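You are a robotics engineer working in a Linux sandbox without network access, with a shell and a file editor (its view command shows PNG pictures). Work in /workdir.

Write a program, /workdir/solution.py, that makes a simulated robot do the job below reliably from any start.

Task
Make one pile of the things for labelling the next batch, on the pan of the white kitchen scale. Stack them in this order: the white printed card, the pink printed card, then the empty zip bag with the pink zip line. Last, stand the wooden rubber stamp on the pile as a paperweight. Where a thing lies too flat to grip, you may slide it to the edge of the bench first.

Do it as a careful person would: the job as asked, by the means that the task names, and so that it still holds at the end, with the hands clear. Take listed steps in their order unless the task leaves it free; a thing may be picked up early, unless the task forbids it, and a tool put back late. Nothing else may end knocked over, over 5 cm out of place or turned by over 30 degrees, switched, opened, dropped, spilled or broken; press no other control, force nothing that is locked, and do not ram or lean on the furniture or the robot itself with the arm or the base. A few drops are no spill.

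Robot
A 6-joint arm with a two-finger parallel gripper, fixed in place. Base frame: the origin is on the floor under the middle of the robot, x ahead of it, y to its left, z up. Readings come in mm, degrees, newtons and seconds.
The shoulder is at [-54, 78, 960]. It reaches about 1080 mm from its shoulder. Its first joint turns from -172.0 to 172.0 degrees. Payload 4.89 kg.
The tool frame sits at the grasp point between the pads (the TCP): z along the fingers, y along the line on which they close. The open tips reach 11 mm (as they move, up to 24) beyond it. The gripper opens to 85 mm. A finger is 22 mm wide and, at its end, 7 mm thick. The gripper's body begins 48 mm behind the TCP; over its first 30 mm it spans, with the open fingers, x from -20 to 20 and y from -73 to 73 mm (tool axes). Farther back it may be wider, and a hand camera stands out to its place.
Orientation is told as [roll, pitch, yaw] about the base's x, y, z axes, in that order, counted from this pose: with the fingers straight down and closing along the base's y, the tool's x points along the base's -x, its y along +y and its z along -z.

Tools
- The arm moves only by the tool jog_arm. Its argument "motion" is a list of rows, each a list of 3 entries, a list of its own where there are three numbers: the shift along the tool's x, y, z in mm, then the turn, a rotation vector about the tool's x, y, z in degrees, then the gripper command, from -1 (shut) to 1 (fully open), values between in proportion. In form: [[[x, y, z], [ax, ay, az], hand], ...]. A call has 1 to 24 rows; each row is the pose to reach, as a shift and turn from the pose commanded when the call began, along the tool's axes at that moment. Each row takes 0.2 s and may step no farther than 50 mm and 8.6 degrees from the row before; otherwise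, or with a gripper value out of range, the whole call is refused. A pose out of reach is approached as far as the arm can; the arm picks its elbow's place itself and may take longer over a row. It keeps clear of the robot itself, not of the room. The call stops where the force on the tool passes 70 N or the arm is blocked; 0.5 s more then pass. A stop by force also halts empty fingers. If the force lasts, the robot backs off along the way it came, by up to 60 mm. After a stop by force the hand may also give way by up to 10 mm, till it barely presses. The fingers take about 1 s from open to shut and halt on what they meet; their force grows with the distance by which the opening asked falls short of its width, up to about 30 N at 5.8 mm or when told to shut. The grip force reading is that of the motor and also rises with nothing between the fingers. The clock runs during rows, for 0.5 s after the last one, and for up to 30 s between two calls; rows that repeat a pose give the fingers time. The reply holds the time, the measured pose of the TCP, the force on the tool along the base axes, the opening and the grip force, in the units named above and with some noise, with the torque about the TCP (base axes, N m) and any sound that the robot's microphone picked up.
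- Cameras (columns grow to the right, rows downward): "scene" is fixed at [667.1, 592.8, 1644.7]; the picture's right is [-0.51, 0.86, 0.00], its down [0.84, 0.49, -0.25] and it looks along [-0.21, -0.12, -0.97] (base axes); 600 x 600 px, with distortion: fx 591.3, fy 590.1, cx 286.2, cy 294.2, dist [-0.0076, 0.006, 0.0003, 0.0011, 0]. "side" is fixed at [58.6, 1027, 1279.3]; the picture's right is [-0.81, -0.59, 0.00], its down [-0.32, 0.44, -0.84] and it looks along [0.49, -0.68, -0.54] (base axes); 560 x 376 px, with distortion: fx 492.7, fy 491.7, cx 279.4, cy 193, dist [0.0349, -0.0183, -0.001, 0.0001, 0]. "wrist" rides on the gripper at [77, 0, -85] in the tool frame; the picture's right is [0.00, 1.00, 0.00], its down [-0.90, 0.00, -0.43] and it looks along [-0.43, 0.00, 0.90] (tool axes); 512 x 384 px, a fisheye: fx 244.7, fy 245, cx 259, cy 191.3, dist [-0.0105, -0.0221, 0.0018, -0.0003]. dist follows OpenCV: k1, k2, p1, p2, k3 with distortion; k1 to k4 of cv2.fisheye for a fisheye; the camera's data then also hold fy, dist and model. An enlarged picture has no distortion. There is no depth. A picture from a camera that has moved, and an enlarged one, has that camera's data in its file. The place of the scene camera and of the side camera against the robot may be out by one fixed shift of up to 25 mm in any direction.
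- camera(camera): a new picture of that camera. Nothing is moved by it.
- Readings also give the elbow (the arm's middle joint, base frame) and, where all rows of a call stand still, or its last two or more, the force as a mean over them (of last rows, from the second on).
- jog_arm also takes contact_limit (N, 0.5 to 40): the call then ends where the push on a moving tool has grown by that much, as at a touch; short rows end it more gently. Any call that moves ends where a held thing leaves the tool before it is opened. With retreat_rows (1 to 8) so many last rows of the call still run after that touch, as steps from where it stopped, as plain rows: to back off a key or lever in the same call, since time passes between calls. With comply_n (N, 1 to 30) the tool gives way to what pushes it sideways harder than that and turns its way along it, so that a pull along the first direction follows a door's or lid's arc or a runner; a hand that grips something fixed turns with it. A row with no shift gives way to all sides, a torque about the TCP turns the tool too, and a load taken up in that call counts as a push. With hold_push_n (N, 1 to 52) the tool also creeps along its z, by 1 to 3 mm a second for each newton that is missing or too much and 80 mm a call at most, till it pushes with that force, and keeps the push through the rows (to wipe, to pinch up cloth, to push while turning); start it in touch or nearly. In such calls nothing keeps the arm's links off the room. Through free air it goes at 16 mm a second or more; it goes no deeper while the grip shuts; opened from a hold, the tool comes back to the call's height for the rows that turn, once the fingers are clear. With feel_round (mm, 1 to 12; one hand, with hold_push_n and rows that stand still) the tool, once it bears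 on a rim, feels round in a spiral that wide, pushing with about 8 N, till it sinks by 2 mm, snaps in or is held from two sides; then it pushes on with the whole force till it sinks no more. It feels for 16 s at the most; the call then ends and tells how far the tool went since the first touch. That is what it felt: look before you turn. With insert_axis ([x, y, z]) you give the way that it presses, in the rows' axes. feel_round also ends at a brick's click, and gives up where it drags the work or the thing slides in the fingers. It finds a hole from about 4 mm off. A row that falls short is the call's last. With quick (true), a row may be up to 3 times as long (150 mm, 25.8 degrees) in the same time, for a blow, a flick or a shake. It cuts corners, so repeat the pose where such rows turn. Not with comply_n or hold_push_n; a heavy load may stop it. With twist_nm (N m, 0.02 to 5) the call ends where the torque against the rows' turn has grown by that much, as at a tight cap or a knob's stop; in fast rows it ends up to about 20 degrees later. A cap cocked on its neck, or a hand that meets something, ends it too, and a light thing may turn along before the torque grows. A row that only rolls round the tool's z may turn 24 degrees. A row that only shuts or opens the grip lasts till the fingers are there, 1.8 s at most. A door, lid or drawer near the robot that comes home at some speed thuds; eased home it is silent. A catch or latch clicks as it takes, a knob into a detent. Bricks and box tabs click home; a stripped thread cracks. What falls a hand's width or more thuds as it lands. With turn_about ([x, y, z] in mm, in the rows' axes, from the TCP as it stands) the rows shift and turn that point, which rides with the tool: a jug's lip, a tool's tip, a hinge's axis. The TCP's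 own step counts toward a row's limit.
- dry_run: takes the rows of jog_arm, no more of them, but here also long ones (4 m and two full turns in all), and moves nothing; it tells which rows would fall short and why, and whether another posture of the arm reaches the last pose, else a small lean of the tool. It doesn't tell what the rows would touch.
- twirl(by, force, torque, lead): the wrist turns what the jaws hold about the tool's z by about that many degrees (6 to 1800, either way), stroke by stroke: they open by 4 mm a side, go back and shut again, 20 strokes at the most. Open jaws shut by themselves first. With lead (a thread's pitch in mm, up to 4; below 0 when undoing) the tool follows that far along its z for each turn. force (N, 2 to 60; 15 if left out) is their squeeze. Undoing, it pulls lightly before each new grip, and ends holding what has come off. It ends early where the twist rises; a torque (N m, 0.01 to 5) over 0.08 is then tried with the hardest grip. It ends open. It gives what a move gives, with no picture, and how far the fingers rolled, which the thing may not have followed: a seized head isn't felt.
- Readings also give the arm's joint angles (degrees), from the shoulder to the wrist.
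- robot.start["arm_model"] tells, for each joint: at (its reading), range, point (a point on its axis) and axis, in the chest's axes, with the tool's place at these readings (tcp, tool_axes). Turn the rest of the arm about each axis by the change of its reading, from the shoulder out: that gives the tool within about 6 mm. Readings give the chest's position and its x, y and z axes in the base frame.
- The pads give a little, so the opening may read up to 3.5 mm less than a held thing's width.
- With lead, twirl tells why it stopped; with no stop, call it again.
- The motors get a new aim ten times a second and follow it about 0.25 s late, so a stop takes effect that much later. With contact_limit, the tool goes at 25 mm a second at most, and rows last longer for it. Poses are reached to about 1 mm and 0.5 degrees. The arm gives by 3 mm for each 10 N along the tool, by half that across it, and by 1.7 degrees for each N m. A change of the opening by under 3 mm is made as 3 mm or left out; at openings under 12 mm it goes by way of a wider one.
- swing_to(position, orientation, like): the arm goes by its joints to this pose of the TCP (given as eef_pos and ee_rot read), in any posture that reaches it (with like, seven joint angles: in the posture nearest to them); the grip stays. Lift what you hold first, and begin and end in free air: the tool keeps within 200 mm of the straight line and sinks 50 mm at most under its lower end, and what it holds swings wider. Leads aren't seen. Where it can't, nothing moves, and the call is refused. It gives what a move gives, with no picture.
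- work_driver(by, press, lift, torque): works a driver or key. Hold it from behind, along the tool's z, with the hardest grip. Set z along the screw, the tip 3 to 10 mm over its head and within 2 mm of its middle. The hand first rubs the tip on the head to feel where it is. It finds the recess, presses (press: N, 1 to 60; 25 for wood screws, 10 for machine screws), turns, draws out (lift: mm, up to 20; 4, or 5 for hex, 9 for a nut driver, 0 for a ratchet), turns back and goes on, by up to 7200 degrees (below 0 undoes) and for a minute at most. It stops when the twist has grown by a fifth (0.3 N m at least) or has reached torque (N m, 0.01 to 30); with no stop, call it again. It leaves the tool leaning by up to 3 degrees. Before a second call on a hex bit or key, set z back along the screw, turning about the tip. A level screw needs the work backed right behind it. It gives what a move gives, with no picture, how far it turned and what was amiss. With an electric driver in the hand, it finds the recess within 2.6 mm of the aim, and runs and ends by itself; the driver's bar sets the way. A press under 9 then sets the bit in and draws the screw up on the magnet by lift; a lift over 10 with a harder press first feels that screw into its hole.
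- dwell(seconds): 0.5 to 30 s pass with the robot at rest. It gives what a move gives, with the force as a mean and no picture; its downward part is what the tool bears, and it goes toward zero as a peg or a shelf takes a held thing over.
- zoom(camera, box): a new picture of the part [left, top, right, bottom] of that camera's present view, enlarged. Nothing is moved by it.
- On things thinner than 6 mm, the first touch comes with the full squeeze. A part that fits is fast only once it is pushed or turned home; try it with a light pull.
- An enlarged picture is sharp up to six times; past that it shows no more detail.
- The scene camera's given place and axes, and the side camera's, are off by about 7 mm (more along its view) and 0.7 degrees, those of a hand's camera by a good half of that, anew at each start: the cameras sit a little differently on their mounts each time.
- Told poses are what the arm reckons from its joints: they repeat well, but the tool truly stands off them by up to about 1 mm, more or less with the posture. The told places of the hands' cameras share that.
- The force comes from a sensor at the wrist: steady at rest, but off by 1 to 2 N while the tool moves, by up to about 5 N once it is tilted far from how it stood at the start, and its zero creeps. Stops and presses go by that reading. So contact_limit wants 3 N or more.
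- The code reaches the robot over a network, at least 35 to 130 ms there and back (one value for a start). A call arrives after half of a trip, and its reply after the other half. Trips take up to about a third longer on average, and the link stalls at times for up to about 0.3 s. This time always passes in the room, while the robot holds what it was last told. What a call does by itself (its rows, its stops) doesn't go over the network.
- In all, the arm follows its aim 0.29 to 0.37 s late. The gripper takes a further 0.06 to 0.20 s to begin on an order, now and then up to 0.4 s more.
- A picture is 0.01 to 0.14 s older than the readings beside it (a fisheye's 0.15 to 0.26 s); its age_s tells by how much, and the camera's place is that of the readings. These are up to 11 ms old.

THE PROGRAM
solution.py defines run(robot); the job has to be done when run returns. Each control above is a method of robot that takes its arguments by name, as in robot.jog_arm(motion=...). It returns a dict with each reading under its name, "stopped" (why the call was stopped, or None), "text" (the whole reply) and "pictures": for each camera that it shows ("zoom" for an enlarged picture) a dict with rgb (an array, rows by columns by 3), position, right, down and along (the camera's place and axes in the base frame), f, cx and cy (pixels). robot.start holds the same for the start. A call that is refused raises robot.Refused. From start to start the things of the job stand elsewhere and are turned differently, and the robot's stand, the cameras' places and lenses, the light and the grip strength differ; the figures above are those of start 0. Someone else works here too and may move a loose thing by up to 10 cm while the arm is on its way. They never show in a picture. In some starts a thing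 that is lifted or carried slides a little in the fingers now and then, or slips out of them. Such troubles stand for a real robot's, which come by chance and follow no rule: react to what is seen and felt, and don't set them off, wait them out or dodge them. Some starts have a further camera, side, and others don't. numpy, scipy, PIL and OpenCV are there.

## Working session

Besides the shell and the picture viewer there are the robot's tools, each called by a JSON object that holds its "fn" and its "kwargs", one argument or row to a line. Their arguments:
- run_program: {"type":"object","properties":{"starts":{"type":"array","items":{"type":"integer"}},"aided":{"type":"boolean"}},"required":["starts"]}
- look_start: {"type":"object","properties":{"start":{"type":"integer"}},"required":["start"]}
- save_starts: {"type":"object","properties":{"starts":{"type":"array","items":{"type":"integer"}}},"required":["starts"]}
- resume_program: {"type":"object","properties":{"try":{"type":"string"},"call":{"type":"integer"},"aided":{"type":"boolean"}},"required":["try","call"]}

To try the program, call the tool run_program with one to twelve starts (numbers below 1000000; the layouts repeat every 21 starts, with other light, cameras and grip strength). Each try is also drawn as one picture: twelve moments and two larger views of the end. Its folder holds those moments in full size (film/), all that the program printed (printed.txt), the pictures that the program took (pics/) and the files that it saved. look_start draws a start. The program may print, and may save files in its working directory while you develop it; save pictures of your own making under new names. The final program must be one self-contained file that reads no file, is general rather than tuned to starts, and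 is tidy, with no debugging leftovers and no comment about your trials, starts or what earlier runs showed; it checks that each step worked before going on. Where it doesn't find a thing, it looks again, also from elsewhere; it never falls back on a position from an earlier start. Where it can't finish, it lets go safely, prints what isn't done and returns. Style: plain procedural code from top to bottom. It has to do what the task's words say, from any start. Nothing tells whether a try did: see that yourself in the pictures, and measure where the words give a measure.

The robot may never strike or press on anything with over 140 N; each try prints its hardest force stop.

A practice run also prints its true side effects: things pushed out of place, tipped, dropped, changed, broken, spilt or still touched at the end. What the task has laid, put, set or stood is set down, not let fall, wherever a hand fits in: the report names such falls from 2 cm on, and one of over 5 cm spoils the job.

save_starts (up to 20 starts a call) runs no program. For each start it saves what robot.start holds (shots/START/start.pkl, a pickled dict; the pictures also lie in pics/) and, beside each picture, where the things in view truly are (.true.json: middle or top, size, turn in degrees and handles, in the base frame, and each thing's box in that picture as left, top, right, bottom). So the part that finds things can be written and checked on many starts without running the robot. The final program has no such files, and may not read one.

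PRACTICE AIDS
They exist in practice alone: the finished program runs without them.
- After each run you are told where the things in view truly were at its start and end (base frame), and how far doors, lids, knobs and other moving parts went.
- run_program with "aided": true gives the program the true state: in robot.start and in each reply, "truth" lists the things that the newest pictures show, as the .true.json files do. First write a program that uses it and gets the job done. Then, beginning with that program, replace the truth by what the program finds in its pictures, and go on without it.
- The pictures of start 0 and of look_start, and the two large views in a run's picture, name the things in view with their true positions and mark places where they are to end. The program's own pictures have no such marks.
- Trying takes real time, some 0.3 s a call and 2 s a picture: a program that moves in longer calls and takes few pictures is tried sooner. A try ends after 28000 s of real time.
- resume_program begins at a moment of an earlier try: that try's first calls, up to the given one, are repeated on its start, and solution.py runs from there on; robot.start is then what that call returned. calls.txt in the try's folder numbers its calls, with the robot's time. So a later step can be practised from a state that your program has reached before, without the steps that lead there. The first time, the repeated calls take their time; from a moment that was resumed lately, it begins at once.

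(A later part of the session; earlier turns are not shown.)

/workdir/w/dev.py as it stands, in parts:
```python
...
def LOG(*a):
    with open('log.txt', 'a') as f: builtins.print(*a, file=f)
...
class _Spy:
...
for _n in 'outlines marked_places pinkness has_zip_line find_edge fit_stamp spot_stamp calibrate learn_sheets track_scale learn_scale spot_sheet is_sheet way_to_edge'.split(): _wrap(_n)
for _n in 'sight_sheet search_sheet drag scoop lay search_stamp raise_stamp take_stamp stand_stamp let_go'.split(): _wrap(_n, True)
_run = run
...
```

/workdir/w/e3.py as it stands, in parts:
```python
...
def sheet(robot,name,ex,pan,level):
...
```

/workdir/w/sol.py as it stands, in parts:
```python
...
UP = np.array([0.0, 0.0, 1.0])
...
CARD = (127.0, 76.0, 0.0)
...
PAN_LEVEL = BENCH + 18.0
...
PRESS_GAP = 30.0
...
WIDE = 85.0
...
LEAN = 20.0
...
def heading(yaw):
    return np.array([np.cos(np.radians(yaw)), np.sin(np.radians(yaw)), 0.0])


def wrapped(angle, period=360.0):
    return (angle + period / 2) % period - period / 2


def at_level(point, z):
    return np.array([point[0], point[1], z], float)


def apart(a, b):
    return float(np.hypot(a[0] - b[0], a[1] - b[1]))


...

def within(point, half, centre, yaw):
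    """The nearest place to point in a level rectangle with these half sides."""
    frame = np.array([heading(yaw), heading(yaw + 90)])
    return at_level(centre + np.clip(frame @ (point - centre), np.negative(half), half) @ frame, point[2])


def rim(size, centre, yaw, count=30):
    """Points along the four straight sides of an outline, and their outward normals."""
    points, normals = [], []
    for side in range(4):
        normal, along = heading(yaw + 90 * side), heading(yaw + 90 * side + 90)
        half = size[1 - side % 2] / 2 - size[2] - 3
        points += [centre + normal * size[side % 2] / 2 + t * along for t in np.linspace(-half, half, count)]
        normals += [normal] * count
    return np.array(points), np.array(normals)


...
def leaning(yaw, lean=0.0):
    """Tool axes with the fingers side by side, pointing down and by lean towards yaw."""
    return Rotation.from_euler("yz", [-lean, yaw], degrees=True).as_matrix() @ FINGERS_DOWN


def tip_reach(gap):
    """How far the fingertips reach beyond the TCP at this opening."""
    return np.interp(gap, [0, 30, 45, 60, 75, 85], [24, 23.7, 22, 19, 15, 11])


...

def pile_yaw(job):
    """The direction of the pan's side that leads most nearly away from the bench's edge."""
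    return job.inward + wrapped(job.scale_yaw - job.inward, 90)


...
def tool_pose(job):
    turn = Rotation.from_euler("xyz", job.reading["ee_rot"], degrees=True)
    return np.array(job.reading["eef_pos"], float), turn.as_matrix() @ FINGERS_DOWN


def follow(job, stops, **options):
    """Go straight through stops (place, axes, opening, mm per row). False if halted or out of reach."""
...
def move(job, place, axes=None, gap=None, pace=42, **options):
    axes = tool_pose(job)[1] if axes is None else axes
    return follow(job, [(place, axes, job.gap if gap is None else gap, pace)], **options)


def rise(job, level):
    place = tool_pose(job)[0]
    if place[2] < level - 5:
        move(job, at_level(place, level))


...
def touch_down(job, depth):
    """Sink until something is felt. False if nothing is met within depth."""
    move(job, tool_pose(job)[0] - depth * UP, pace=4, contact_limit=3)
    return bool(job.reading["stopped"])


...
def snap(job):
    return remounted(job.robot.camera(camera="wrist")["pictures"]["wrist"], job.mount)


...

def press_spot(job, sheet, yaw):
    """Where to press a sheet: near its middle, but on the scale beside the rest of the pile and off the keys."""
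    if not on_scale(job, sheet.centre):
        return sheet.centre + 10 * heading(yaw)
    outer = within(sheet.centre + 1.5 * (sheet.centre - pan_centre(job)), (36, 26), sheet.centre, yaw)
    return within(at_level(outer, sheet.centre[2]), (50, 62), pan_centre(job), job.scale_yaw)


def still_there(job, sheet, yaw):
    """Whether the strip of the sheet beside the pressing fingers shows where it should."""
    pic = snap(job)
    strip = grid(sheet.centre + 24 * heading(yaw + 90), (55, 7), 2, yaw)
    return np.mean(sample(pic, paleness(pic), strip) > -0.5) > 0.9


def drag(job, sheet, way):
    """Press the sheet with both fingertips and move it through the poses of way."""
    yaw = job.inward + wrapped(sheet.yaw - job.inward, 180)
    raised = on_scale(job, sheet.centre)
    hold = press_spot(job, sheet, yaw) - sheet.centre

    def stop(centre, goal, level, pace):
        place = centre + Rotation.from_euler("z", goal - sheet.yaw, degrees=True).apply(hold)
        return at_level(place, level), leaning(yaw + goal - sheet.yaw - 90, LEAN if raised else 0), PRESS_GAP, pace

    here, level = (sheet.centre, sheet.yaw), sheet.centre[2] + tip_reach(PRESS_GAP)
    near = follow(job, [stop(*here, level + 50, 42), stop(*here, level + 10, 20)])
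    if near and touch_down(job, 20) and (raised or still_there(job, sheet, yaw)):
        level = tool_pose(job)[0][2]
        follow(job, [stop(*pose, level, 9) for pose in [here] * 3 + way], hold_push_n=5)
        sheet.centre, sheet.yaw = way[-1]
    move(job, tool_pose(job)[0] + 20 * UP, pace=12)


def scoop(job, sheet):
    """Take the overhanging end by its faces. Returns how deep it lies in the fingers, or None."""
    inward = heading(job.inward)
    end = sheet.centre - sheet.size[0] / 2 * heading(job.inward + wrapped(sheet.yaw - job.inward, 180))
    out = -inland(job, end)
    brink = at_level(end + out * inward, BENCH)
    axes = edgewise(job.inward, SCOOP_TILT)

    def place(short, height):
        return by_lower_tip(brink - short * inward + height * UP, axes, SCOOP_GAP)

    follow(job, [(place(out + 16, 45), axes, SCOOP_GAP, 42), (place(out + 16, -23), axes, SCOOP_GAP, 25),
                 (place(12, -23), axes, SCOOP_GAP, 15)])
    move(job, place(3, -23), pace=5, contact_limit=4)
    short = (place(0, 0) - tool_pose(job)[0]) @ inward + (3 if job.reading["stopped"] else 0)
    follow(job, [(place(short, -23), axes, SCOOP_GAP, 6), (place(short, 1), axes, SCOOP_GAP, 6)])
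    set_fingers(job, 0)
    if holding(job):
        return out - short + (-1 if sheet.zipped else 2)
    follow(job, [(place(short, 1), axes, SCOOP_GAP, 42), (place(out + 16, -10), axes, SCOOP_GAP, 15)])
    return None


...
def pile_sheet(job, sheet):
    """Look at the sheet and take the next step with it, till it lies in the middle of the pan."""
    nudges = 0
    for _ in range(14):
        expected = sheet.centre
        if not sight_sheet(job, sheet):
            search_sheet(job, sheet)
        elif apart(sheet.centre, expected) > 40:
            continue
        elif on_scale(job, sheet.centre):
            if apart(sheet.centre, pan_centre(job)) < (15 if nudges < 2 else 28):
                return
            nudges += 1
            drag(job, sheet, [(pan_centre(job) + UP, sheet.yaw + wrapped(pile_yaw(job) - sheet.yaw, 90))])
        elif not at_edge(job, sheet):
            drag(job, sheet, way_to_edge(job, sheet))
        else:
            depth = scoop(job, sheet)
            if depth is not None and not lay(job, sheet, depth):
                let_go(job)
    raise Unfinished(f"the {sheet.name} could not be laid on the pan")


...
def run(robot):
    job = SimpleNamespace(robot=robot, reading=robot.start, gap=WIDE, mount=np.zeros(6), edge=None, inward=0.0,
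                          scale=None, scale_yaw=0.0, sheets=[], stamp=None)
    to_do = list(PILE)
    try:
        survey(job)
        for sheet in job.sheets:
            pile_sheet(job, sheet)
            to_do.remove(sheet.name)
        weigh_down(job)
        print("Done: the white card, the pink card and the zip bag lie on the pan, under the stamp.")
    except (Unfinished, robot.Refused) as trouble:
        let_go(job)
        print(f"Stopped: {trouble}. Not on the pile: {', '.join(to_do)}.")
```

```bash
cd /workdir && for s in 33 35 37; do echo == $s; grep -n -A9 ">> drag ('[a-z ]*', \[[78][0-9.]*, [0-9.]*, 739" runs/020_start$s/log.txt | grep -v "camera\|outlines\|sight_sheet" | cut -c1-175; done; grep -B8 -A22 "held thing left" runs/020_start37/log.txt | cut -c1-190
```

```text
== 33
169:>> drag ('white card', [770.2, 463.3, 739.0], -3.0) [[[773.6, 495.9, 739.0], np.float64(-0.1)]]
170-   #61 t90.7 p [766.8, 437.7, 772.3] r [0.0, -19.8, -92.9] F [-0.7, -0.9, -0.2] o 30.1 0.0 6   
171-   #62 t92.2 p [766.9, 437.7, 765.2] r [0.1, -19.7, -92.9] F [-1.1, -0.2, 0.8] o 30.1 0.0 6 {'contact_limit': 3} stopped in row 4: the force on the tool changed by as much
172-   #63 t94.3 p [772.0, 466.9, 764.9] r [0.2, -20.5, -90.4] F [-1.4, -3.2, 12.4] o 30.4 1.0 7 {'hold_push_n': 5}  
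173-        * true spare white card [771.0, 465.0, 739.0] -> [775.0, 493.0, 739.0]   1.0 739.0
174-   #64 t95.4 p [770.9, 467.5, 778.1] r [-0.1, -20.5, -90.3] F [-0.9, -0.7, -0.2] o 30.1 0.0 2   
175-  drag ('white card', [773.6, 495.9, 739.0], -0.1) = None (0.0s)
177-   #65 t97.5 p [773.3, 440.1, 870.4] r [0.3, 0.4, -89.8] F [-0.5, 0.8, -0.1] o 84.9 0.0 7   
--
381:>> drag ('zip bag', [768.6, 476.6, 739.0], -3.0) [[[774.2, 496.1, 739.0], np.float64(-0.15)]]
382-   #145 t230.5 p [760.4, 451.9, 772.3] r [0.1, -19.8, -92.7] F [-0.8, -0.5, -0.1] o 30.1 0.1 6   
383-   #146 t232.0 p [760.9, 451.9, 765.3] r [0.1, -19.8, -92.7] F [-1.1, -0.7, 0.4] o 30.1 0.2 6 {'contact_limit': 3} stopped in row 5: the force on the tool changed by as mu
384-   #147 t233.9 p [766.8, 467.3, 764.8] r [0.1, -20.0, -90.6] F [-1.4, -2.7, 10.2] o 30.4 0.3 6 {'hold_push_n': 5}  
385-        * true spare white card [775.0, 494.0, 739.0] -> [780.0, 512.0, 739.0]   1.0 740.0
386-        * true batch card [775.0, 495.0, 740.0] -> [779.0, 512.0, 740.0]   1.0 741.0
387-        * true large zip bag [766.0, 474.0, 740.0] -> [771.0, 489.0, 740.0]   1.0 742.0
388-   #148 t235.1 p [767.2, 467.8, 779.8] r [-0.1, -19.9, -90.6] F [-0.8, 0.0, -0.2] o 30.1 0.1 2   
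389-  drag ('zip bag', [774.2, 496.1, 739.0], -0.15) = None (0.0s)
== 35
252:>> drag ('pink card', [725.0, 419.9, 739.0], 3.0) [[[723.5, 395.2, 739.0], np.float64(0.14)]]
253-   #90 t139.3 p [727.2, 445.4, 772.3] r [0.1, -20.2, -87.0] F [-0.1, -0.8, 1.0] o 29.6 0.0 6   
254-   #91 t140.8 p [727.8, 445.5, 764.9] r [0.2, -20.1, -87.0] F [0.2, -1.0, 1.0] o 29.6 0.0 6 {'contact_limit': 3} stopped in row 5: the force on the tool changed by as much
255-   #92 t142.6 p [727.7, 421.2, 765.1] r [-0.2, -19.9, -89.9] F [-0.1, -0.7, 0.4] o 29.6 0.0 6 {'hold_push_n': 5}  
256-        * true spare white card [727.0, 395.0, 739.0] -> [724.0, 371.0, 739.0]   1.0 740.0
257-        * true batch card [725.0, 420.0, 740.0] -> [723.0, 396.0, 740.0]   1.0 742.0
258-   #93 t143.7 p [727.4, 421.3, 785.4] r [-0.3, -19.9, -89.9] F [0.0, -0.8, -0.3] o 29.6 0.0 2   
259-  drag ('pink card', [723.5, 395.2, 739.0], 0.14) = None (0.0s)
261-   #94 t145.8 p [724.3, 340.5, 870.7] r [0.0, 0.0, -89.2] F [0.0, 0.1, 0.1] o 85.1 0.0 7   
== 37
275:>> drag ('pink card', [725.4, 460.8, 739.0], -3.0) [[[723.3, 495.3, 739.0], np.float64(0.43)]]
276-   #100 t154.5 p [729.8, 434.7, 772.1] r [0.2, -19.9, -92.8] F [0.1, -0.8, 1.0] o 29.9 0.0 6   
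277-   #101 t156.0 p [730.1, 434.7, 764.8] r [0.3, -19.8, -92.9] F [0.3, -0.8, 1.7] o 29.9 0.6 6 {'contact_limit': 3} stopped in row 5: the force on the tool changed by as muc
278-   #102 t158.1 p [730.3, 467.4, 764.2] r [0.4, -20.1, -89.9] F [0.0, -4.5, 13.5] o 30.2 0.4 7 {'hold_push_n': 5}  
279-        * true spare white card [726.0, 494.0, 739.0] -> [723.0, 526.0, 739.0]   1.0 740.0
280-        * true batch card [726.0, 462.0, 739.0] -> [725.0, 494.0, 739.0]   1.0 741.0
281-   #103 t159.2 p [728.9, 466.7, 777.2] r [-0.1, -20.1, -89.7] F [0.6, -1.0, -0.3] o 29.9 0.0 2   
282-  drag ('pink card', [723.3, 495.3, 739.0], 0.43) = None (0.0s)
284-   #104 t161.2 p [724.1, 440.8, 870.5] r [0.1, -0.1, -89.2] F [0.3, 0.4, 0.1] o 85.0 0.1 7   
  fit_stamp = ([357.3, 113.6, 720.0], 333.72, False, 0.6) (0.1s)
  fit_stamp = ([336.6, 125.2, 720.0], -30.93, False, 0.86) (0.1s)
  spot_stamp = ([358.0, 113.1, 720.0], 61.83, True, 0.95) (0.3s)
   #156 t241.8 p [345.5, 121.3, 824.0] r [-0.1, -19.9, -34.9] F [-0.3, -0.5, -0.2] o 69.8 0.1 1   
   #157 t244.2 p [358.1, 113.1, 782.5] r [-0.1, -20.0, -34.8] F [-0.3, -0.8, -0.4] o 69.8 0.1 9 {'contact_limit': 5}  
   #158 t246.3 p [358.0, 113.2, 782.7] r [-0.1, -20.0, -34.9] F [-1.1, -0.6, 0.2] o 30.2 32.5 3   
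  take_stamp = True (0.3s)
>> stand_stamp ..
   #159 t249.5 p [439.5, 248.8, 826.1] r [-0.2, -20.2, -34.3] F [-0.4, -1.2, -0.9] o 0.0 24.2 24  stopped in row 14: the held thing left the tool; the commanded pose is now the measured on 
        * true rubber stamp [357.0, 113.0, 759.0] -> [442.0, 172.0, 759.0] 146.0 0  
  stand_stamp = False (0.0s)
>> let_go
   #160 t251.8 p [439.5, 249.0, 826.0] r [-0.1, -20.1, -34.3] F [-0.3, -1.5, -1.0] o 70.6 0.0 3   
   #161 t253.2 p [422.1, 260.5, 882.2] r [-0.1, -20.2, -34.3] F [-0.2, -0.6, -1.3] o 70.6 0.0 4   
  let_go = None (0.0s)
   #162 t254.7 p [402.5, 274.2, 904.6] r [-0.1, -20.2, -34.3] F [-0.2, -0.9, -1.3] o 85.3 0.0 1   
   #163 camera {'camera': 'wrist'}
  fit_stamp = ([442.8, 171.8, 720.0], 52.68, True, 0.93) (0.1s)
  fit_stamp = ([434.4, 178.4, 720.0], -35.01, False, 0.57) (0.1s)
  fit_stamp = ([422.8, 187.9, 720.0], 316.34, False, 0.83) (0.1s)
  spot_stamp = ([442.8, 171.8, 720.0], 52.68, True, 0.93) (0.3s)
   #164 t256.1 p [406.5, 196.8, 903.5] r [0.3, -19.7, -34.8] F [-0.4, 0.0, -0.8] o 85.3 0.1 2   
   #165 camera {'camera': 'wrist'}
  fit_stamp = ([442.5, 169.3, 720.0], 57.43, True, 0.96) (0.0s)
  fit_stamp = ([430.2, 176.8, 720.0], -25.09, False, 0.61) (0.1s)
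  fit_stamp = ([420.8, 183.9, 720.0], 325.57, False, 0.83) (0.1s)
  spot_stamp = ([442.5, 169.3, 720.0], 57.43, True, 0.96) (0.3s)
>> take_stamp ..
   #166 t257.7 p [427.3, 180.2, 833.9] r [-0.4, -20.1, -34.6] F [-0.4, -0.7, -0.2] o 70.6 0.1 3   
   #167 camera {'camera': 'wrist'}
  fit_stamp = ([441.8, 171.9, 720.0], 235.21, True, 0.95) (0.1s)
```

```bash
cd /workdir && sed -n '96,101p' runs/020_start37/calls.txt; cat > w/e_pinch.py <<'E'

def run(robot):
    robot=_Spy(robot)
    job = SimpleNamespace(robot=robot, reading=robot.start, gap=WIDE, mount=np.zeros(6), edge=np.array([315.,600,720]), inward=0.0,
                          scale=np.array([705.,495,738]), scale_yaw=0.0, sheets=[], stamp=None)
    job.reading=robot.dwell(seconds=0.5)
    below=np.array([726.,494,739]); top=np.array([726.,461,739])
    way=heading(90); anchor=below+(38-8)*way
    axes=leaning(0,LEAN)
    def stop(gap,h,pace): return (anchor-gap/2*way+(tip_reach(gap)+h)*UP,axes,gap,pace)
    follow(job,[stop(55,50,42),stop(55,12,20)])
    touch_down(job,20); snap(job)
    z=tool_pose(job)[0][2]
    follow(job,[(at_level(anchor-g/2*way,z+tip_reach(g)-tip_reach(55)),axes,g,9) for g in [55]*3+list(np.linspace(55,32,6))+[32]*2],hold_push_n=5)
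    snap(job)
    move(job,tool_pose(job)[0]+20*UP,pace=12); rise(job,870); snap(job)
E
cat w/sol.py w/dev.py w/e_pinch.py > solution.py
```

```text
96 149.4 s jog_arm
97 151.8 s jog_arm
98 151.9 s camera
99 152.0 s zoom
100 154.5 s jog_arm
101 156.0 s jog_arm
```

{"fn": "resume_program", "kwargs": {
  "try": "020_start37",
  "call": 99,
  "aided": true
}}

```text
start 37: the program ran to its end; ended at 164 s after 9 calls; force stops 0; side effects: none; picture: runs/021_start37/film.png
truly, at the start (base frame, mm): spare white card middle [440.0, 660.0, 722.0], its own corners [[379.0, 618.0, 720.0], [506.0, 627.0, 720.0], [501.0, 702.0, 720.0], [374.0, 693.0, 720.0]], 100% lying open; kitchen scale pan top [723.0, 495.0, 738.0], turned -90.0 degrees; batch card middle [440.0, 560.0, 722.0], its own corners [[377.0, 522.0, 720.0], [503.0, 522.0, 720.0], [503.0, 598.0, 720.0], [377.0, 598.0, 720.0]], 100% lying open; large zip bag middle [458.0, 780.0, 721.0], its own corners [[524.0, 740.0, 721.0], [521.0, 825.0, 721.0], [396.0, 820.0, 720.0], [399.0, 735.0, 720.0]], 100% lying open; rubber stamp middle [357.0, 113.0, 759.0], turned 151.0 degrees; mixed cracker bag middle [632.0, 188.0, 908.0], turned -110.0 degrees; mixed cracker bag middle [613.0, 121.0, 886.0], turned -76.0 degrees; mixed cracker bag middle [624.0, 181.0, 851.0], turned -123.0 degrees; mixed cracker bag middle [674.0, 187.0, 914.0], turned -171.0 degrees; mixed cracker bag middle [642.0, 157.0, 860.0], turned -78.0 degrees; mixed cracker bag middle [670.0, 129.0, 908.0], turned -90.0 degrees; mixed cracker bag middle [679.0, 134.0, 889.0], turned 152.0 degrees; mixed cracker bag middle [672.0, 97.0, 918.0], turned 154.0 degrees; mixed cracker bag middle [700.0, 232.0, 887.0],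 turned -167.0 degrees; mixed cracker bag middle [624.0, 108.0, 821.0], turned -83.0 degrees; mixed cracker bag middle [679.0, 224.0, 827.0], turned -142.0 degrees
truly, at the end (base frame, mm): spare white card middle [728.0, 500.0, 740.0], its own corners [[663.0, 464.0, 738.0], [790.0, 460.0, 738.0], [793.0, 536.0, 738.0], [666.0, 540.0, 738.0]], 100% lying open; kitchen scale pan top [723.0, 495.0, 738.0], turned -90.0 degrees; batch card middle [729.0, 486.0, 741.0], its own corners [[664.0, 451.0, 739.0], [791.0, 444.0, 738.0], [795.0, 520.0, 739.0], [668.0, 527.0, 740.0]], 100% lying open; large zip bag middle [458.0, 780.0, 721.0], its own corners [[524.0, 740.0, 721.0], [521.0, 825.0, 721.0], [396.0, 820.0, 720.0], [399.0, 735.0, 720.0]], 100% lying open; rubber stamp middle [357.0, 113.0, 759.0], turned 151.0 degrees; kitchen scale middle [705.0, 495.0, 729.0], turned -90.0 degrees; kitchen scale tare button middle [619.0, 440.0, 739.0], slid to -0.0 (shut 0.0, open 2.0); spoon middle [705.0, 620.0, 729.0], turned 178.0 degrees; small yellow bowl middle [915.0, 475.0, 744.0], turned 0.0 degrees; red cracker middle [918.0, 615.0, 727.0], turned -120.0 degrees; cream cracker middle [906.0, 635.0, 727.0], turned 180.0 degrees; saucer middle [930.0, 635.0, 729.0], turned 0.0 degrees; green cracker middle [942.0, 615.0, 727.0], turned -60.0 degrees; mixed cracker bag middle [700.0, 232.0, 887.0], turned -167.0 degrees; orange cracker middle [918.0, 655.0, 727.0], turned 120.0 degrees; mixed cracker bag middle [771.0, 219.0, 890.0], turned 145.0 degrees
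truly, parts that move: sealer arm turns from -22 (shut) to 0 (open) degrees: -22 at the start, -22 to -22 on the way, -22 at the end; sealer timer dial turns from -120 (shut) to 120 (open) degrees: -85.7 at the start, -85.7 to -85.7 on the way, -85.7 at the end; kitchen scale tare button slides from 0 (shut) to 2 (open) mm: -0 at the start, -0 to -0 on the way, -0 at the end
```

```bash
cd /workdir && cut -c1-170 runs/021_start37/log.txt; python3 - <<'E'
p='/workdir/w/sol.py'; s=open(p).read()
def rep(a,b):
    global s
    assert s.count(a)==1,(s.count(a),a); s=s.replace(a,b)
i=s.index('def press_spot('); j=s.index('def still_there(')
s=s[:i]+s[j:]
rep('''    hold = press_spot(job, sheet, yaw) - sheet.centre
''','''    hold = on_pan(job, sheet.centre) - sheet.centre if raised else 10 * heading(yaw)
''')
i=s.index('def within('); j=s.index('def rim(')
s=s[:i]+s[j:]
rep('''def pile_yaw(job):''','''def on_pan(job, point):
    """The nearest place to point where the fingers stand on the pan, clear of its rim and of the keys."""
    frame = np.array([heading(job.scale_yaw), heading(job.scale_yaw + 90)])
    return at_level(pan_centre(job) + np.clip(frame @ (point - pan_centre(job)), -55, 55) @ frame, point[2])


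def pile_yaw(job):''')
rep('''def scoop(job, sheet):''','''def square_up(job, sheet, below):
    """Pin the card below with one fingertip and draw the sheet onto it with the other."""
    outline = rim(sheet.size, sheet.centre, sheet.yaw)[0] - below
    bare = [CARD[side % 2] / 2 - (outline @ heading(pile_yaw(job) + 90 * side)).max() for side in range(4)]
    side = int(np.argmax(bare))
    way, middle = heading(pile_yaw(job) + 90 * side), (sheet.centre + below) / 2
    pin = at_level(middle + (CARD[side % 2] / 2 - 8 + (below - middle) @ way) * way, PAN_LEVEL + 2)
    axes = leaning(pile_yaw(job) - (0 if side % 2 else 90), LEAN)

    def stop(gap, height, pace):
        return pin - gap / 2 * way + (tip_reach(gap) + height) * UP, axes, gap, pace

    first = min(bare[side] + 22, WIDE)
    last = max(first - bare[side] + 10, PRESS_GAP)
    if follow(job, [stop(first, 50, 42), stop(first, 12, 20)]) and touch_down(job, 20):
        height = tool_pose(job)[0][2] - stop(first, 0, 0)[0][2]
        gaps = [first] * 3 + list(np.arange(first, last, -4)) + [last] * 3
        follow(job, [stop(gap, height, 9) for gap in gaps], hold_push_n=5)
        sheet.centre = sheet.centre + (first - last) * way
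    move(job, tool_pose(job)[0] + 20 * UP, pace=12)


def scoop(job, sheet):''')
rep('''            if apart(sheet.centre, pan_centre(job)) < (15 if nudges < 2 else 28):
                return
            nudges += 1
            drag(job, sheet, [(pan_centre(job) + UP, sheet.yaw + wrapped(pile_yaw(job) - sheet.yaw, 90))])
''','''            below = pan_centre(job) + job.pile_shift
            if apart(sheet.centre, below) < (20 if sheet.layer else 12) + 3 * min(nudges, 3):
                job.pile_shift = sheet.centre - pan_centre(job)
                return
            nudges += 1
            if sheet.layer:
                square_up(job, sheet, below)
            else:
                drag(job, sheet, [(below + UP, sheet.yaw + wrapped(pile_yaw(job) - sheet.yaw, 180))])
''')
rep("scale=None, scale_yaw=0.0, sheets=[], stamp=None)","scale=None, scale_yaw=0.0, pile_shift=np.zeros(3), sheets=[], stamp=None)")
open(p,'w').write(s)
E
sed -i "s/'sight_sheet search_sheet drag scoop/'sight_sheet search_sheet drag square_up scoop/" w/dev.py
cat > w/f_off.py <<'E'

_scoop = scoop; _lay = lay
_R = [None]
def scoop(job, sheet):
    if _R[0] is None: _R[0] = np.random.default_rng(int(abs(job.robot.start['eef_pos'][1]) * 10))
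    return _scoop(job, sheet)
def lay(job, sheet, depth):
    global pan_centre
    f = pan_centre; v = _R[0].uniform(25, 55) * heading(_R[0].uniform(0, 360)); v[0] = min(v[0], 35)
    LOG('FAULT lay', v)
    pan_centre = lambda job: f(job) + v
    try: r = _lay(job, sheet, depth)
    finally: pan_centre = f
    sheet.centre = pan_centre(job) + UP
    return r
def weigh_down(job): pass
E
cat w/sol.py w/dev.py w/f_off.py > solution.py; python3 -c "import solution"; awk 'length>120' w/sol.py
```

```text
   #1 dwell {'seconds': 0.5}
   #2 t156.8 p [725.6, 496.7, 770.9] r [0.2, -20.1, 0.1] F [-0.9, -0.3, -0.5] o 55.1 0.1 15   
   #3 t158.3 p [725.4, 496.6, 761.6] r [0.1, -20.1, 0.1] F [-1.2, 0.0, 0.4] o 55.1 0.2 6 {'contact_limit': 3} stopped in row 5: the force on the tool changed by as much a
   #4 camera {'camera': 'wrist'}
   #5 t161.2 p [728.1, 508.3, 764.5] r [0.0, -20.4, 0.0] F [-0.9, -2.0, 4.7] o 32.0 1.0 11 {'hold_push_n': 5}  
        * true spare white card [725.0, 494.0, 739.0] -> [728.0, 500.0, 739.0]   1.0 739.0
        * true batch card [726.0, 462.0, 739.0] -> [730.0, 486.0, 739.0]   1.0 740.0
   #6 camera {'camera': 'wrist'}
   #7 t162.3 p [728.0, 507.9, 780.8] r [0.0, -20.2, 0.0] F [-0.6, -0.6, -1.3] o 31.7 0.0 2   
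   #8 t163.6 p [727.8, 507.9, 870.1] r [0.0, -20.2, 0.0] F [-0.7, -0.4, -1.4] o 31.7 0.1 3   
   #9 camera {'camera': 'wrist'}
```

{"fn": "run_program", "kwargs": {
  "starts": [38,39,40,41],
  "aided": true
}}

```text
start 38: the program ran to its end; ended at 167 s after 95 calls; force stops 0; side effects: none; picture: runs/022_start38/film.png
truly, at the start (base frame, mm): spare white card middle [490.0, 560.0, 722.0], its own corners [[429.0, 518.0, 720.0], [556.0, 527.0, 720.0], [551.0, 602.0, 720.0], [424.0, 593.0, 720.0]], 100% lying open; kitchen scale pan top [773.0, 395.0, 738.0], turned -90.0 degrees; batch card middle [490.0, 460.0, 722.0], its own corners [[427.0, 422.0, 720.0], [553.0, 422.0, 720.0], [553.0, 498.0, 720.0], [427.0, 498.0, 720.0]], 100% lying open; large zip bag middle [508.0, 680.0, 721.0], its own corners [[574.0, 640.0, 721.0], [571.0, 725.0, 721.0], [446.0, 720.0, 720.0], [449.0, 635.0, 720.0]], 100% lying open; rubber stamp middle [441.0, 279.0, 759.0], turned -34.0 degrees; kitchen scale tare button middle [669.0, 340.0, 739.0], slid to -0.0 (shut 0.0, open 2.0); mixed cracker bag middle [682.0, 88.0, 908.0], turned -110.0 degrees; mixed cracker bag middle [750.0, 132.0, 887.0], turned -167.0 degrees; kitchen scale middle [755.0, 395.0, 729.0], turned -90.0 degrees; mixed cracker bag middle [674.0, 81.0, 851.0], turned -123.0 degrees; mixed cracker bag middle [724.0, 87.0, 914.0], turned -171.0 degrees; mixed cracker bag middle [729.0, 124.0, 827.0], turned -142.0 degrees; spoon middle [755.0, 520.0, 729.0], turned 178.0 degrees; mixed cracker bag middle [692.0, 57.0, 860.0], turned -78.0 degrees; mixed cracker bag middle [697.0, 103.0, 770.0], turned -136.0 degrees; mixed cracker bag middle [663.0, 21.0, 886.0], turned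 -76.0 degrees
truly, at the end (base frame, mm): spare white card middle [790.0, 400.0, 740.0], its own corners [[726.0, 362.0, 738.0], [853.0, 363.0, 738.0], [853.0, 439.0, 738.0], [726.0, 438.0, 738.0]], 100% lying open; kitchen scale pan top [773.0, 395.0, 738.0], turned -90.0 degrees; batch card middle [766.0, 398.0, 741.0], its own corners [[704.0, 358.0, 738.0], [831.0, 363.0, 740.0], [828.0, 439.0, 740.0], [701.0, 434.0, 738.0]], 100% lying open; large zip bag middle [758.0, 376.0, 741.0], its own corners [[821.0, 331.0, 738.0], [825.0, 416.0, 742.0], [700.0, 421.0, 740.0], [696.0, 336.0, 738.0]], 100% lying open; rubber stamp middle [441.0, 279.0, 759.0], turned -34.0 degrees; kitchen scale middle [755.0, 395.0, 729.0], turned -90.0 degrees; kitchen scale tare button middle [669.0, 340.0, 739.0], slid to -0.0 (shut 0.0, open 2.0); mixed cracker bag middle [750.0, 132.0, 887.0], turned -167.0 degrees; mixed cracker bag middle [729.0, 124.0, 827.0], turned -142.0 degrees; mixed cracker bag middle [821.0, 119.0, 890.0], turned 145.0 degrees; mixed cracker bag middle [794.0, 120.0, 820.0], turned 154.0 degrees; mixed cracker bag middle [764.0, 125.0, 755.0], turned -92.0 degrees; mixed cracker bag middle [724.0, 87.0, 914.0], turned -171.0 degrees; mixed cracker bag middle [786.0, 91.0, 891.0], turned 18.0 degrees; mixed cracker bag middle [774.0, 85.0, 859.0], turned -36.0 degrees; small yellow bowl middle [965.0, 375.0, 744.0], turned 0.0 degrees
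truly, parts that move: kitchen scale tare button slides from 0 (shut) to 2 (open) mm: -0 at the start, -0 to -0 on the way, -0 at the end; sealer arm turns from -22 (shut) to 0 (open) degrees: -22 at the start, -22 to -22 on the way, -22 at the end; sealer timer dial turns from -120 (shut) to 120 (open) degrees: -85.7 at the start, -85.7 to -85.7 on the way, -85.7 at the end
Done: the white card, the pink card and the zip bag lie on the pan, under the stamp.

start 39: the program ran to its end; ended at 155 s after 88 calls; force stops 0; side effects: none; picture: runs/022_start39/film.png
truly, at the start (base frame, mm): spare white card middle [440.0, 610.0, 722.0], its own corners [[379.0, 568.0, 720.0], [506.0, 577.0, 720.0], [501.0, 652.0, 720.0], [374.0, 643.0, 720.0]], 100% lying open; kitchen scale pan top [723.0, 445.0, 738.0], turned -90.0 degrees; batch card middle [440.0, 510.0, 722.0], its own corners [[377.0, 472.0, 720.0], [503.0, 472.0, 720.0], [503.0, 548.0, 720.0], [377.0, 548.0, 720.0]], 100% lying open; large zip bag middle [458.0, 730.0, 721.0], its own corners [[524.0, 690.0, 721.0], [521.0, 775.0, 721.0], [396.0, 770.0, 720.0], [399.0, 685.0, 720.0]], 100% lying open; rubber stamp middle [375.0, 377.0, 759.0], turned 119.0 degrees; kitchen scale tare button middle [619.0, 390.0, 739.0], slid to -0.0 (shut 0.0, open 2.0); spoon middle [705.0, 570.0, 729.0], turned 178.0 degrees
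truly, at the end (base frame, mm): spare white card middle [739.0, 443.0, 740.0], its own corners [[676.0, 405.0, 738.0], [803.0, 405.0, 738.0], [803.0, 481.0, 738.0], [676.0, 481.0, 738.0]], 100% lying open; kitchen scale pan top [723.0, 445.0, 738.0], turned -90.0 degrees; batch card middle [715.0, 461.0, 741.0], its own corners [[651.0, 423.0, 738.0], [778.0, 423.0, 741.0], [778.0, 499.0, 739.0], [651.0, 499.0, 738.0]], 100% lying open; large zip bag middle [700.0, 462.0, 741.0], its own corners [[766.0, 421.0, 742.0], [764.0, 506.0, 742.0], [639.0, 503.0, 738.0], [641.0, 418.0, 738.0]], 100% lying open; rubber stamp middle [375.0, 377.0, 759.0], turned 119.0 degrees; kitchen scale middle [705.0, 445.0, 729.0], turned -90.0 degrees; kitchen scale tare button middle [619.0, 390.0, 739.0], slid to -0.0 (shut 0.0, open 2.0); mixed cracker bag middle [700.0, 182.0, 887.0], turned -167.0 degrees; mixed cracker bag middle [771.0, 169.0, 890.0], turned 145.0 degrees; mixed cracker bag middle [679.0, 174.0, 827.0], turned -142.0 degrees; mixed cracker bag middle [744.0, 170.0, 820.0], turned 154.0 degrees; small yellow bowl middle [915.0, 425.0, 744.0], turned 0.0 degrees; spoon middle [705.0, 570.0, 729.0], turned 178.0 degrees; mixed cracker bag middle [714.0, 175.0, 755.0], turned -92.0 degrees; mixed cracker bag middle [736.0, 141.0, 891.0], turned 18.0 degrees; mixed cracker bag middle [674.0, 137.0, 914.0], turned -171.0 degrees
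truly, parts that move: kitchen scale tare button slides from 0 (shut) to 2 (open) mm: -0 at the start, -0 to -0 on the way, -0 at the end; sealer arm turns from -22 (shut) to 0 (open) degrees: -22 at the start, -22 to -22 on the way, -22 at the end; sealer timer dial turns from -120 (shut) to 120 (open) degrees: -85.7 at the start, -85.7 to -85.7 on the way, -85.7 at the end
STOP stopped in row 11: the held thing left the tool; the commanded pose is now the measured one
Done: the white card, the pink card and the zip bag lie on the pan, under the stamp.

start 40: the program ran to its end; ended at 211 s after 116 calls; force stops 0; side effects: none; picture: runs/022_start40/film.png
truly, at the start (base frame, mm): spare white card middle [440.0, 610.0, 722.0], its own corners [[379.0, 568.0, 720.0], [506.0, 577.0, 720.0], [501.0, 652.0, 720.0], [374.0, 643.0, 720.0]], 100% lying open; kitchen scale pan top [723.0, 445.0, 738.0], turned -90.0 degrees; batch card middle [440.0, 510.0, 722.0], its own corners [[377.0, 472.0, 720.0], [503.0, 472.0, 720.0], [503.0, 548.0, 720.0], [377.0, 548.0, 720.0]], 100% lying open; large zip bag middle [458.0, 730.0, 721.0], its own corners [[524.0, 690.0, 721.0], [521.0, 775.0, 721.0], [396.0, 770.0, 720.0], [399.0, 685.0, 720.0]], 100% lying open; rubber stamp middle [480.0, 171.0, 759.0], turned -4.0 degrees; kitchen scale tare button middle [619.0, 390.0, 739.0], slid to -0.0 (shut 0.0, open 2.0); mixed cracker bag middle [632.0, 138.0, 908.0], turned -110.0 degrees; mixed cracker bag middle [624.0, 131.0, 851.0], turned -123.0 degrees; mixed cracker bag middle [700.0, 182.0, 887.0], turned -167.0 degrees; mixed cracker bag middle [674.0, 137.0, 914.0], turned -171.0 degrees; mixed cracker bag middle [679.0, 174.0, 827.0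], turned -142.0 degrees; mixed cracker bag middle [642.0, 107.0, 860.0], turned -78.0 degrees; mixed cracker bag middle [647.0, 153.0, 770.0], turned -136.0 degrees; mixed cracker bag middle [613.0, 71.0, 886.0], turned -76.0 degrees; mixed cracker bag middle [670.0, 79.0, 908.0], turned -90.0 degrees; mixed cracker bag middle [675.0, 126.0, 790.0], turned 112.0 degrees
truly, at the end (base frame, mm): spare white card middle [737.0, 430.0, 740.0], its own corners [[675.0, 390.0, 738.0], [802.0, 394.0, 738.0], [800.0, 470.0, 738.0], [673.0, 466.0, 738.0]], 100% lying open; kitchen scale pan top [723.0, 445.0, 738.0], turned -90.0 degrees; batch card middle [750.0, 420.0, 741.0], its own corners [[688.0, 380.0, 740.0], [815.0, 384.0, 738.0], [812.0, 460.0, 738.0], [686.0, 456.0, 740.0]], 100% lying open; large zip bag middle [720.0, 453.0, 743.0], its own corners [[784.0, 416.0, 745.0], [775.0, 494.0, 765.0], [660.0, 493.0, 746.0], [664.0, 408.0, 739.0]], 98% lying open; rubber stamp middle [480.0, 171.0, 759.0], turned -4.0 degrees; kitchen scale middle [705.0, 445.0, 729.0], turned -90.0 degrees; kitchen scale tare button middle [619.0, 390.0, 739.0], slid to -0.0 (shut 0.0, open 2.0); mixed cracker bag middle [700.0, 182.0, 887.0], turned -167.0 degrees; small yellow bowl middle [915.0, 425.0, 744.0], turned 0.0 degrees; spoon middle [705.0, 570.0, 729.0], turned 178.0 degrees; mixed cracker bag middle [771.0, 169.0, 890.0], turned 145.0 degrees; mixed cracker bag middle [679.0, 174.0, 827.0], turned -142.0 degrees; mixed cracker bag middle [744.0, 170.0, 820.0], turned 154.0 degrees; mixed cracker bag middle [714.0, 175.0, 755.0], turned -92.0 degrees; mixed cracker bag middle [736.0, 141.0, 891.0], turned 18.0 degrees; mixed cracker bag middle [674.0, 137.0, 914.0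], turned -171.0 degrees
truly, parts that move: kitchen scale tare button slides from 0 (shut) to 2 (open) mm: -0 at the start, -0 to -0 on the way, -0 at the end; sealer timer dial turns from -120 (shut) to 120 (open) degrees: -85.7 at the start, -85.7 to -85.7 on the way, -85.7 at the end; sealer arm turns from -22 (shut) to 0 (open) degrees: -22 at the start, -22 to -22 on the way, -22 at the end
Done: the white card, the pink card and the zip bag lie on the pan, under the stamp.

start 41: the program ran to its end; ended at 187 s after 108 calls; force stops 0; side effects: none; picture: runs/022_start41/film.png
truly, at the start (base frame, mm): spare white card middle [440.0, 560.0, 722.0], its own corners [[379.0, 518.0, 720.0], [506.0, 527.0, 720.0], [501.0, 602.0, 720.0], [374.0, 593.0, 720.0]], 100% lying open; kitchen scale pan top [723.0, 395.0, 738.0], turned -90.0 degrees; batch card middle [440.0, 460.0, 722.0], its own corners [[377.0, 422.0, 720.0], [503.0, 422.0, 720.0], [503.0, 498.0, 720.0], [377.0, 498.0, 720.0]], 100% lying open; large zip bag middle [458.0, 680.0, 721.0], its own corners [[524.0, 640.0, 721.0], [521.0, 725.0, 721.0], [396.0, 720.0, 720.0], [399.0, 635.0, 720.0]], 100% lying open; rubber stamp middle [602.0, 232.0, 759.0], turned -2.0 degrees; mixed cracker bag middle [632.0, 88.0, 908.0], turned -110.0 degrees; mixed cracker bag middle [624.0, 81.0, 851.0], turned -123.0 degrees; mixed cracker bag middle [674.0, 87.0, 914.0], turned -171.0 degrees; mixed cracker bag middle [700.0, 132.0, 887.0], turned -167.0 degrees; kitchen scale tare button middle [619.0, 340.0, 739.0], slid to -0.0 (shut 0.0, open 2.0); mixed cracker bag middle [679.0, 124.0, 827.0], turned -142.0 degrees; mixed cracker bag middle [642.0, 57.0, 860.0],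 turned -78.0 degrees; mixed cracker bag middle [613.0, 21.0, 886.0], turned -76.0 degrees; mixed cracker bag middle [647.0, 103.0, 770.0], turned -136.0 degrees; mixed cracker bag middle [724.0, 85.0, 859.0], turned -36.0 degrees; mixed cracker bag middle [736.0, 91.0, 891.0], turned 18.0 degrees
truly, at the end (base frame, mm): spare white card middle [729.0, 387.0, 740.0], its own corners [[667.0, 346.0, 738.0], [794.0, 352.0, 738.0], [790.0, 428.0, 738.0], [663.0, 422.0, 738.0]], 100% lying open; kitchen scale pan top [723.0, 395.0, 738.0], turned -90.0 degrees; batch card middle [694.0, 379.0, 741.0], its own corners [[633.0, 337.0, 738.0], [760.0, 345.0, 740.0], [755.0, 420.0, 740.0], [629.0, 413.0, 738.0]], 100% lying open; large zip bag middle [721.0, 401.0, 742.0], its own corners [[787.0, 362.0, 739.0], [782.0, 447.0, 738.0], [661.0, 440.0, 738.0], [664.0, 357.0, 741.0]], 100% lying open; rubber stamp middle [602.0, 232.0, 759.0], turned -2.0 degrees; kitchen scale middle [705.0, 395.0, 729.0], turned -90.0 degrees; kitchen scale tare button middle [619.0, 340.0, 739.0], slid to -0.0 (shut 0.0, open 2.0); mixed cracker bag middle [700.0, 132.0, 887.0], turned -167.0 degrees; spoon middle [705.0, 520.0, 729.0], turned 178.0 degrees; small yellow bowl middle [915.0, 375.0, 744.0], turned 0.0 degrees; mixed cracker bag middle [771.0, 119.0, 890.0], turned 145.0 degrees; mixed cracker bag middle [679.0, 124.0, 827.0], turned -142.0 degrees; mixed cracker bag middle [744.0, 120.0, 820.0], turned 154.0 degrees; mixed cracker bag middle [714.0, 125.0, 755.0], turned -92.0 degrees; mixed cracker bag middle [736.0, 91.0, 891.0], turned 18.0 degrees; mixed cracker bag middle [674.0, 87.0, 914.0], turned -171.0 degrees
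truly, parts that move: kitchen scale tare button slides from 0 (shut) to 2 (open) mm: -0 at the start, -0 to -0 on the way, -0 at the end; sealer arm turns from -22 (shut) to 0 (open) degrees: -22 at the start, -22 to -22 on the way, -22 at the end; sealer timer dial turns from -120 (shut) to 120 (open) degrees: -85.7 at the start, -85.7 to -85.7 on the way, -85.7 at the end
Done: the white card, the pink card and the zip bag lie on the pan, under the stamp.
```

```bash
cd /workdir && for s in 38 39 40 41; do echo == $s; grep "FAULT\|>> square_up\|>> drag.*739\|\* true.*-> \[[0-9.]*, [0-9.]*, 7[34][0-9.]*\]\|left the tool\|marked_places\|hold_push.*o [0-9]" runs/022_start$s/log.txt | grep -v "\-> \[[345]\| p \[[345]" | sed 's/\.0\b//g; s/np.float64//g; s/  */ /g' | cut -c1-150; done
```

```text
== 38
FAULT lay [23. 12.1 0. ]
 * true spare white card [794, 409, 774] -> [796, 409, 740] 1 741
 marked_places ('white card', [773, 396.7, 739], -0.31) = [[[797, 409.7, 739], 0, 0.98]] (0.6s)
>> drag ('white card', [797, 409.7, 739], 0) [[[773.5, 396, 739], (-0.59)]]
 * true spare white card [796, 410, 739] -> [773, 395, 739] 1 739
 marked_places ('white card', [773.5, 396, 739], -0.59) = [[[773.5, 395, 739], 0, 0.99]] (0.6s)
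FAULT lay [-34.1 -2.9 0. ]
 * true batch card [741, 394, 775] -> [740, 394, 741] 1 742
 marked_places ('pink card', [772.6, 396.6, 739], -0.55) = [[[738.6, 394.6, 739], 0, 0.98]] (0.6s)
>> square_up ('pink card', [738.6, 394.6, 739], 0) [773.9, 395.1, 739]
 * true spare white card [774, 395, 739] -> [789, 394, 739] 1 739
 * true batch card [740, 394, 739] -> [765, 392, 739] 1 741
 marked_places ('pink card', [763.5, 394.4, 739], 0) = [[[764.5, 391.4, 739], 0, 0.98]] (0.6s)
FAULT lay [-10.6 -31.5 0. ]
 * true large zip bag [760, 364, 761] -> [758, 365, 741] 1 743
 marked_places ('zip bag', [773.5, 396.6, 739], -0.36) = [[[759.5, 365.6, 739], 0, 0.99]] (0.6s)
>> square_up ('zip bag', [759.5, 365.6, 739], 0) [764.6, 391.6, 739]
 * true spare white card [789, 394, 739] -> [790, 400, 739] 1 739
 * true batch card [765, 392, 739] -> [767, 398, 739] 1 740
 * true large zip bag [758, 365, 740] -> [759, 375, 740] 1 743
 marked_places ('zip bag', [759.6, 376.5, 739], 0) = [[[760.6, 378.5, 739], -3, 1]] (0.6s)
== 39
FAULT lay [-24.7 5.6 0. ]
 * true spare white card [695, 452, 774] -> [696, 452, 740] 1 741
 marked_places ('white card', [722.5, 446.3, 739], 0.04) = [[[695.5, 451.3, 739], 0, 0.98]] (0.6s)
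>> drag ('white card', [695.5, 451.3, 739], 0) [[[723.4, 444.9, 739], (-0.08)]]
 * true spare white card [696, 452, 739] -> [724, 445, 739] 1 739
 marked_places ('white card', [723.4, 444.9, 739], -0.08) = [[[724.4, 443.9, 739], 0, 0.99]] (0.6s)
FAULT lay [-29.9 16.6 0. ]
 * true spare white card [723, 444, 739] -> [726, 445, 740] 1 741
 * true batch card [698, 463, 775] -> [696, 463, 741] 1 742
 marked_places ('pink card', [724, 445.4, 739], -0.18) = [[[696, 461.4, 739], 0, 0.98]] (0.5s)
>> square_up ('pink card', [696, 461.4, 739], 0) [724.6, 443.6, 739]
 #63 t109.4 p [763.4, 451.6, 765.3] r [-0.1, -20.2, -90.1] F [-0.1, 0.7, 0.5] o 30.7 0 11 {'hold_push_n': 5} stopped in row 11: the held thing left th
 * true spare white card [726, 445, 739] -> [739, 443, 739] 1 739
 * true batch card [696, 463, 739] -> [714, 461, 739] 1 741
 marked_places ('pink card', [714.6, 461.4, 739], 0) = [[[714.6, 460.4, 739], 0, 0.99]] (0.5s)
FAULT lay [-19.5 16.5 0. ]
 * true large zip bag [702, 462, 760] -> [700, 462, 741] 1 744
 marked_places ('zip bag', [725.2, 444.5, 739], 0.25) = [[[702.2, 460.5, 739], 0, 0.97]] (0.6s)
== 40
FAULT lay [ 35. -20.4 0. ]
 * true spare white card [758, 424, 774] -> [789, 424, 738] 1 741
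 marked_places ('white card', [724.3, 445.2, 739], 0.08) = [[[788.3, 423.2, 739], 0, 0.99]] (0.5s)
 marked_places ('white card', [788.3, 423.2, 739], 0) = [[[787.3, 423.2, 739], 0, 0.94]] (0.6s)
>> drag ('white card', [787.3, 423.2, 739], 0) [[[723.7, 445.3, 739], (-0.21)]]
 * true spare white card [789, 424, 738] -> [729, 444, 739] 1 739
 * true spare white card [729, 444, 739] -> [726, 443, 740] 1 741
 marked_places ('white card', [723.7, 445.3, 739], -0.21) = [[[726.7, 443.3, 739], 0, 0.98]] (0.6s)
FAULT lay [ 23.3 -25.8 0. ]
 * true batch card [750, 419, 775] -> [750, 419, 741] 1 743
 marked_places ('pink card', [723.9, 445.3, 739], 0.01) = [[[749.9, 418.3, 739], 0, 0.98]] (0.6s)
>> square_up ('pink card', [749.9, 418.3, 739], 0) [726.7, 443.6, 739]
 * true spare white card [726, 443, 739] -> [728, 452, 739] 1 739
 * true batch card [750, 419, 739] -> [753, 432, 739] 1 740
 marked_places ('pink card', [749.9, 433.6, 739], 0) = [[[751.9, 432.6, 739], 0, 0.99]] (0.5s)
>> square_up ('pink card', [751.9, 432.6, 739], 0) [727.4, 443.4, 739]
 * true batch card [752, 433, 739] -> [738, 432, 739] 1 740
 * true batch card [738, 432, 739] -> [736, 432, 741] 1 742
 marked_places ('pink card', [737.4, 432.6, 739], 0) = [[[736.4, 432.6, 739], 3, 0.98]] (0.6s)
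FAULT lay [-20.7 45.4 0. ]
 * true large zip bag [701, 493, 760] -> [702, 493, 740] 1 744
 marked_places ('zip bag', [724.6, 446.6, 739], 0.17) = [[[704.6, 489.6, 739], 3, 0.95]] (0.6s)
 marked_places ('zip bag', [704.6, 489.6, 739], 3) = [[[703.6, 496.6, 739], 3, 0.97]] (0.6s)
>> square_up ('zip bag', [703.6, 496.6, 739], 3) [736.2, 432.7, 739]
 * true spare white card [724, 453, 739] -> [728, 431, 738] 1 739
 * true batch card [736, 432, 740] -> [740, 421, 739] 1 740
 * true large zip bag [702, 493, 740] -> [706, 452, 745] 0.94 774
 marked_places ('zip bag', [703.5, 450.4, 739], 3) = [[[708.5, 454.4, 739], 3, 0.96]] (0.6s)
>> square_up ('zip bag', [708.5, 454.4, 739], 3) [736.1, 432.4, 739]
 * true spare white card [727, 431, 739] -> [737, 430, 739] 1 739
 * true batch card [740, 421, 739] -> [750, 420, 739] 1 741
 * true large zip bag [706, 454, 743] -> [720, 453, 743] 0.96 759
 marked_places ('zip bag', [725.1, 454.3, 739], 3) = [[[723.1, 454.3, 739], 3, 0.99]] (0.6s)
== 41
FAULT lay [-38.2 -23.2 0. ]
 * true spare white card [682, 372, 773] -> [683, 372, 740] 1 742
 marked_places ('white card', [721.3, 395.7, 739], -0.15) = [[[682.3, 371.7, 739], 0, 0.98]] (0.6s)
 marked_places ('white card', [682.3, 371.7, 739], 0) = [[[682.3, 371.7, 739], 0, 0.99]] (0.5s)
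>> drag ('white card', [682.3, 371.7, 739], 0) [[[722.4, 395.3, 739], (-0.09)]]
 * true spare white card [683, 372, 739] -> [723, 394, 739] 1 739
 marked_places ('white card', [722.4, 395.3, 739], -0.09) = [[[723.4, 394.3, 739], 0, 0.99]] (0.6s)
FAULT lay [-42.2 -6.6 0. ]
 * true batch card [684, 389, 775] -> [681, 389, 741] 1 742
 marked_places ('pink card', [722.2, 396.3, 739], -0.15) = [[[680.2, 389.3, 739], 0, 0.99]] (0.6s)
 marked_places ('pink card', [680.2, 389.3, 739], 0) = [[[680.2, 389.3, 739], 0, 0.99]] (0.6s)
>> square_up ('pink card', [680.2, 389.3, 739], 0) [723.2, 394.1, 739]
 * true spare white card [724, 394, 739] -> [749, 391, 738] 1 739
 * true batch card [681, 389, 739] -> [714, 384, 739] 1 740
 marked_places ('pink card', [713, 389.1, 739], 0) = [[[713, 384.1, 739], 0, 0.99]] (0.6s)
FAULT lay [35. 14.8 0. ]
 * true large zip bag [758, 409, 760] -> [754, 409, 741] 1 743
 marked_places ('zip bag', [723.7, 395.6, 739], -0.15) = [[[755.7, 408.6, 739], 0, 0.99], [[662.7, 406.6, 739], -180, 0.98]] (0.6s)
>> square_up ('zip bag', [755.7, 408.6, 739], 0) [714, 384.3, 739]
 * true spare white card [749, 391, 739] -> [729, 390, 739] 1 739
 * true batch card [714, 384, 739] -> [694, 382, 739] 1 740
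 * true large zip bag [755, 410, 740] -> [722, 408, 741] 1 747
 marked_places ('zip bag', [723.6, 408.8, 739], 0) = [[[722.6, 409.8, 739], 3, 0.98]] (0.6s)
>> square_up ('zip bag', [722.6, 409.8, 739], 3) [713.3, 384.7, 739]
 * true spare white card [728, 390, 739] -> [729, 387, 738] 1 739
 * true batch card [693, 382, 739] -> [694, 379, 739] 1 740
 * true large zip bag [720, 408, 740] -> [721, 401, 742] 1 752
 marked_places ('zip bag', [722.5, 402.4, 739], 3) = [[[723.5, 400.4, 739], 0, 0.97]] (0.6s)
```

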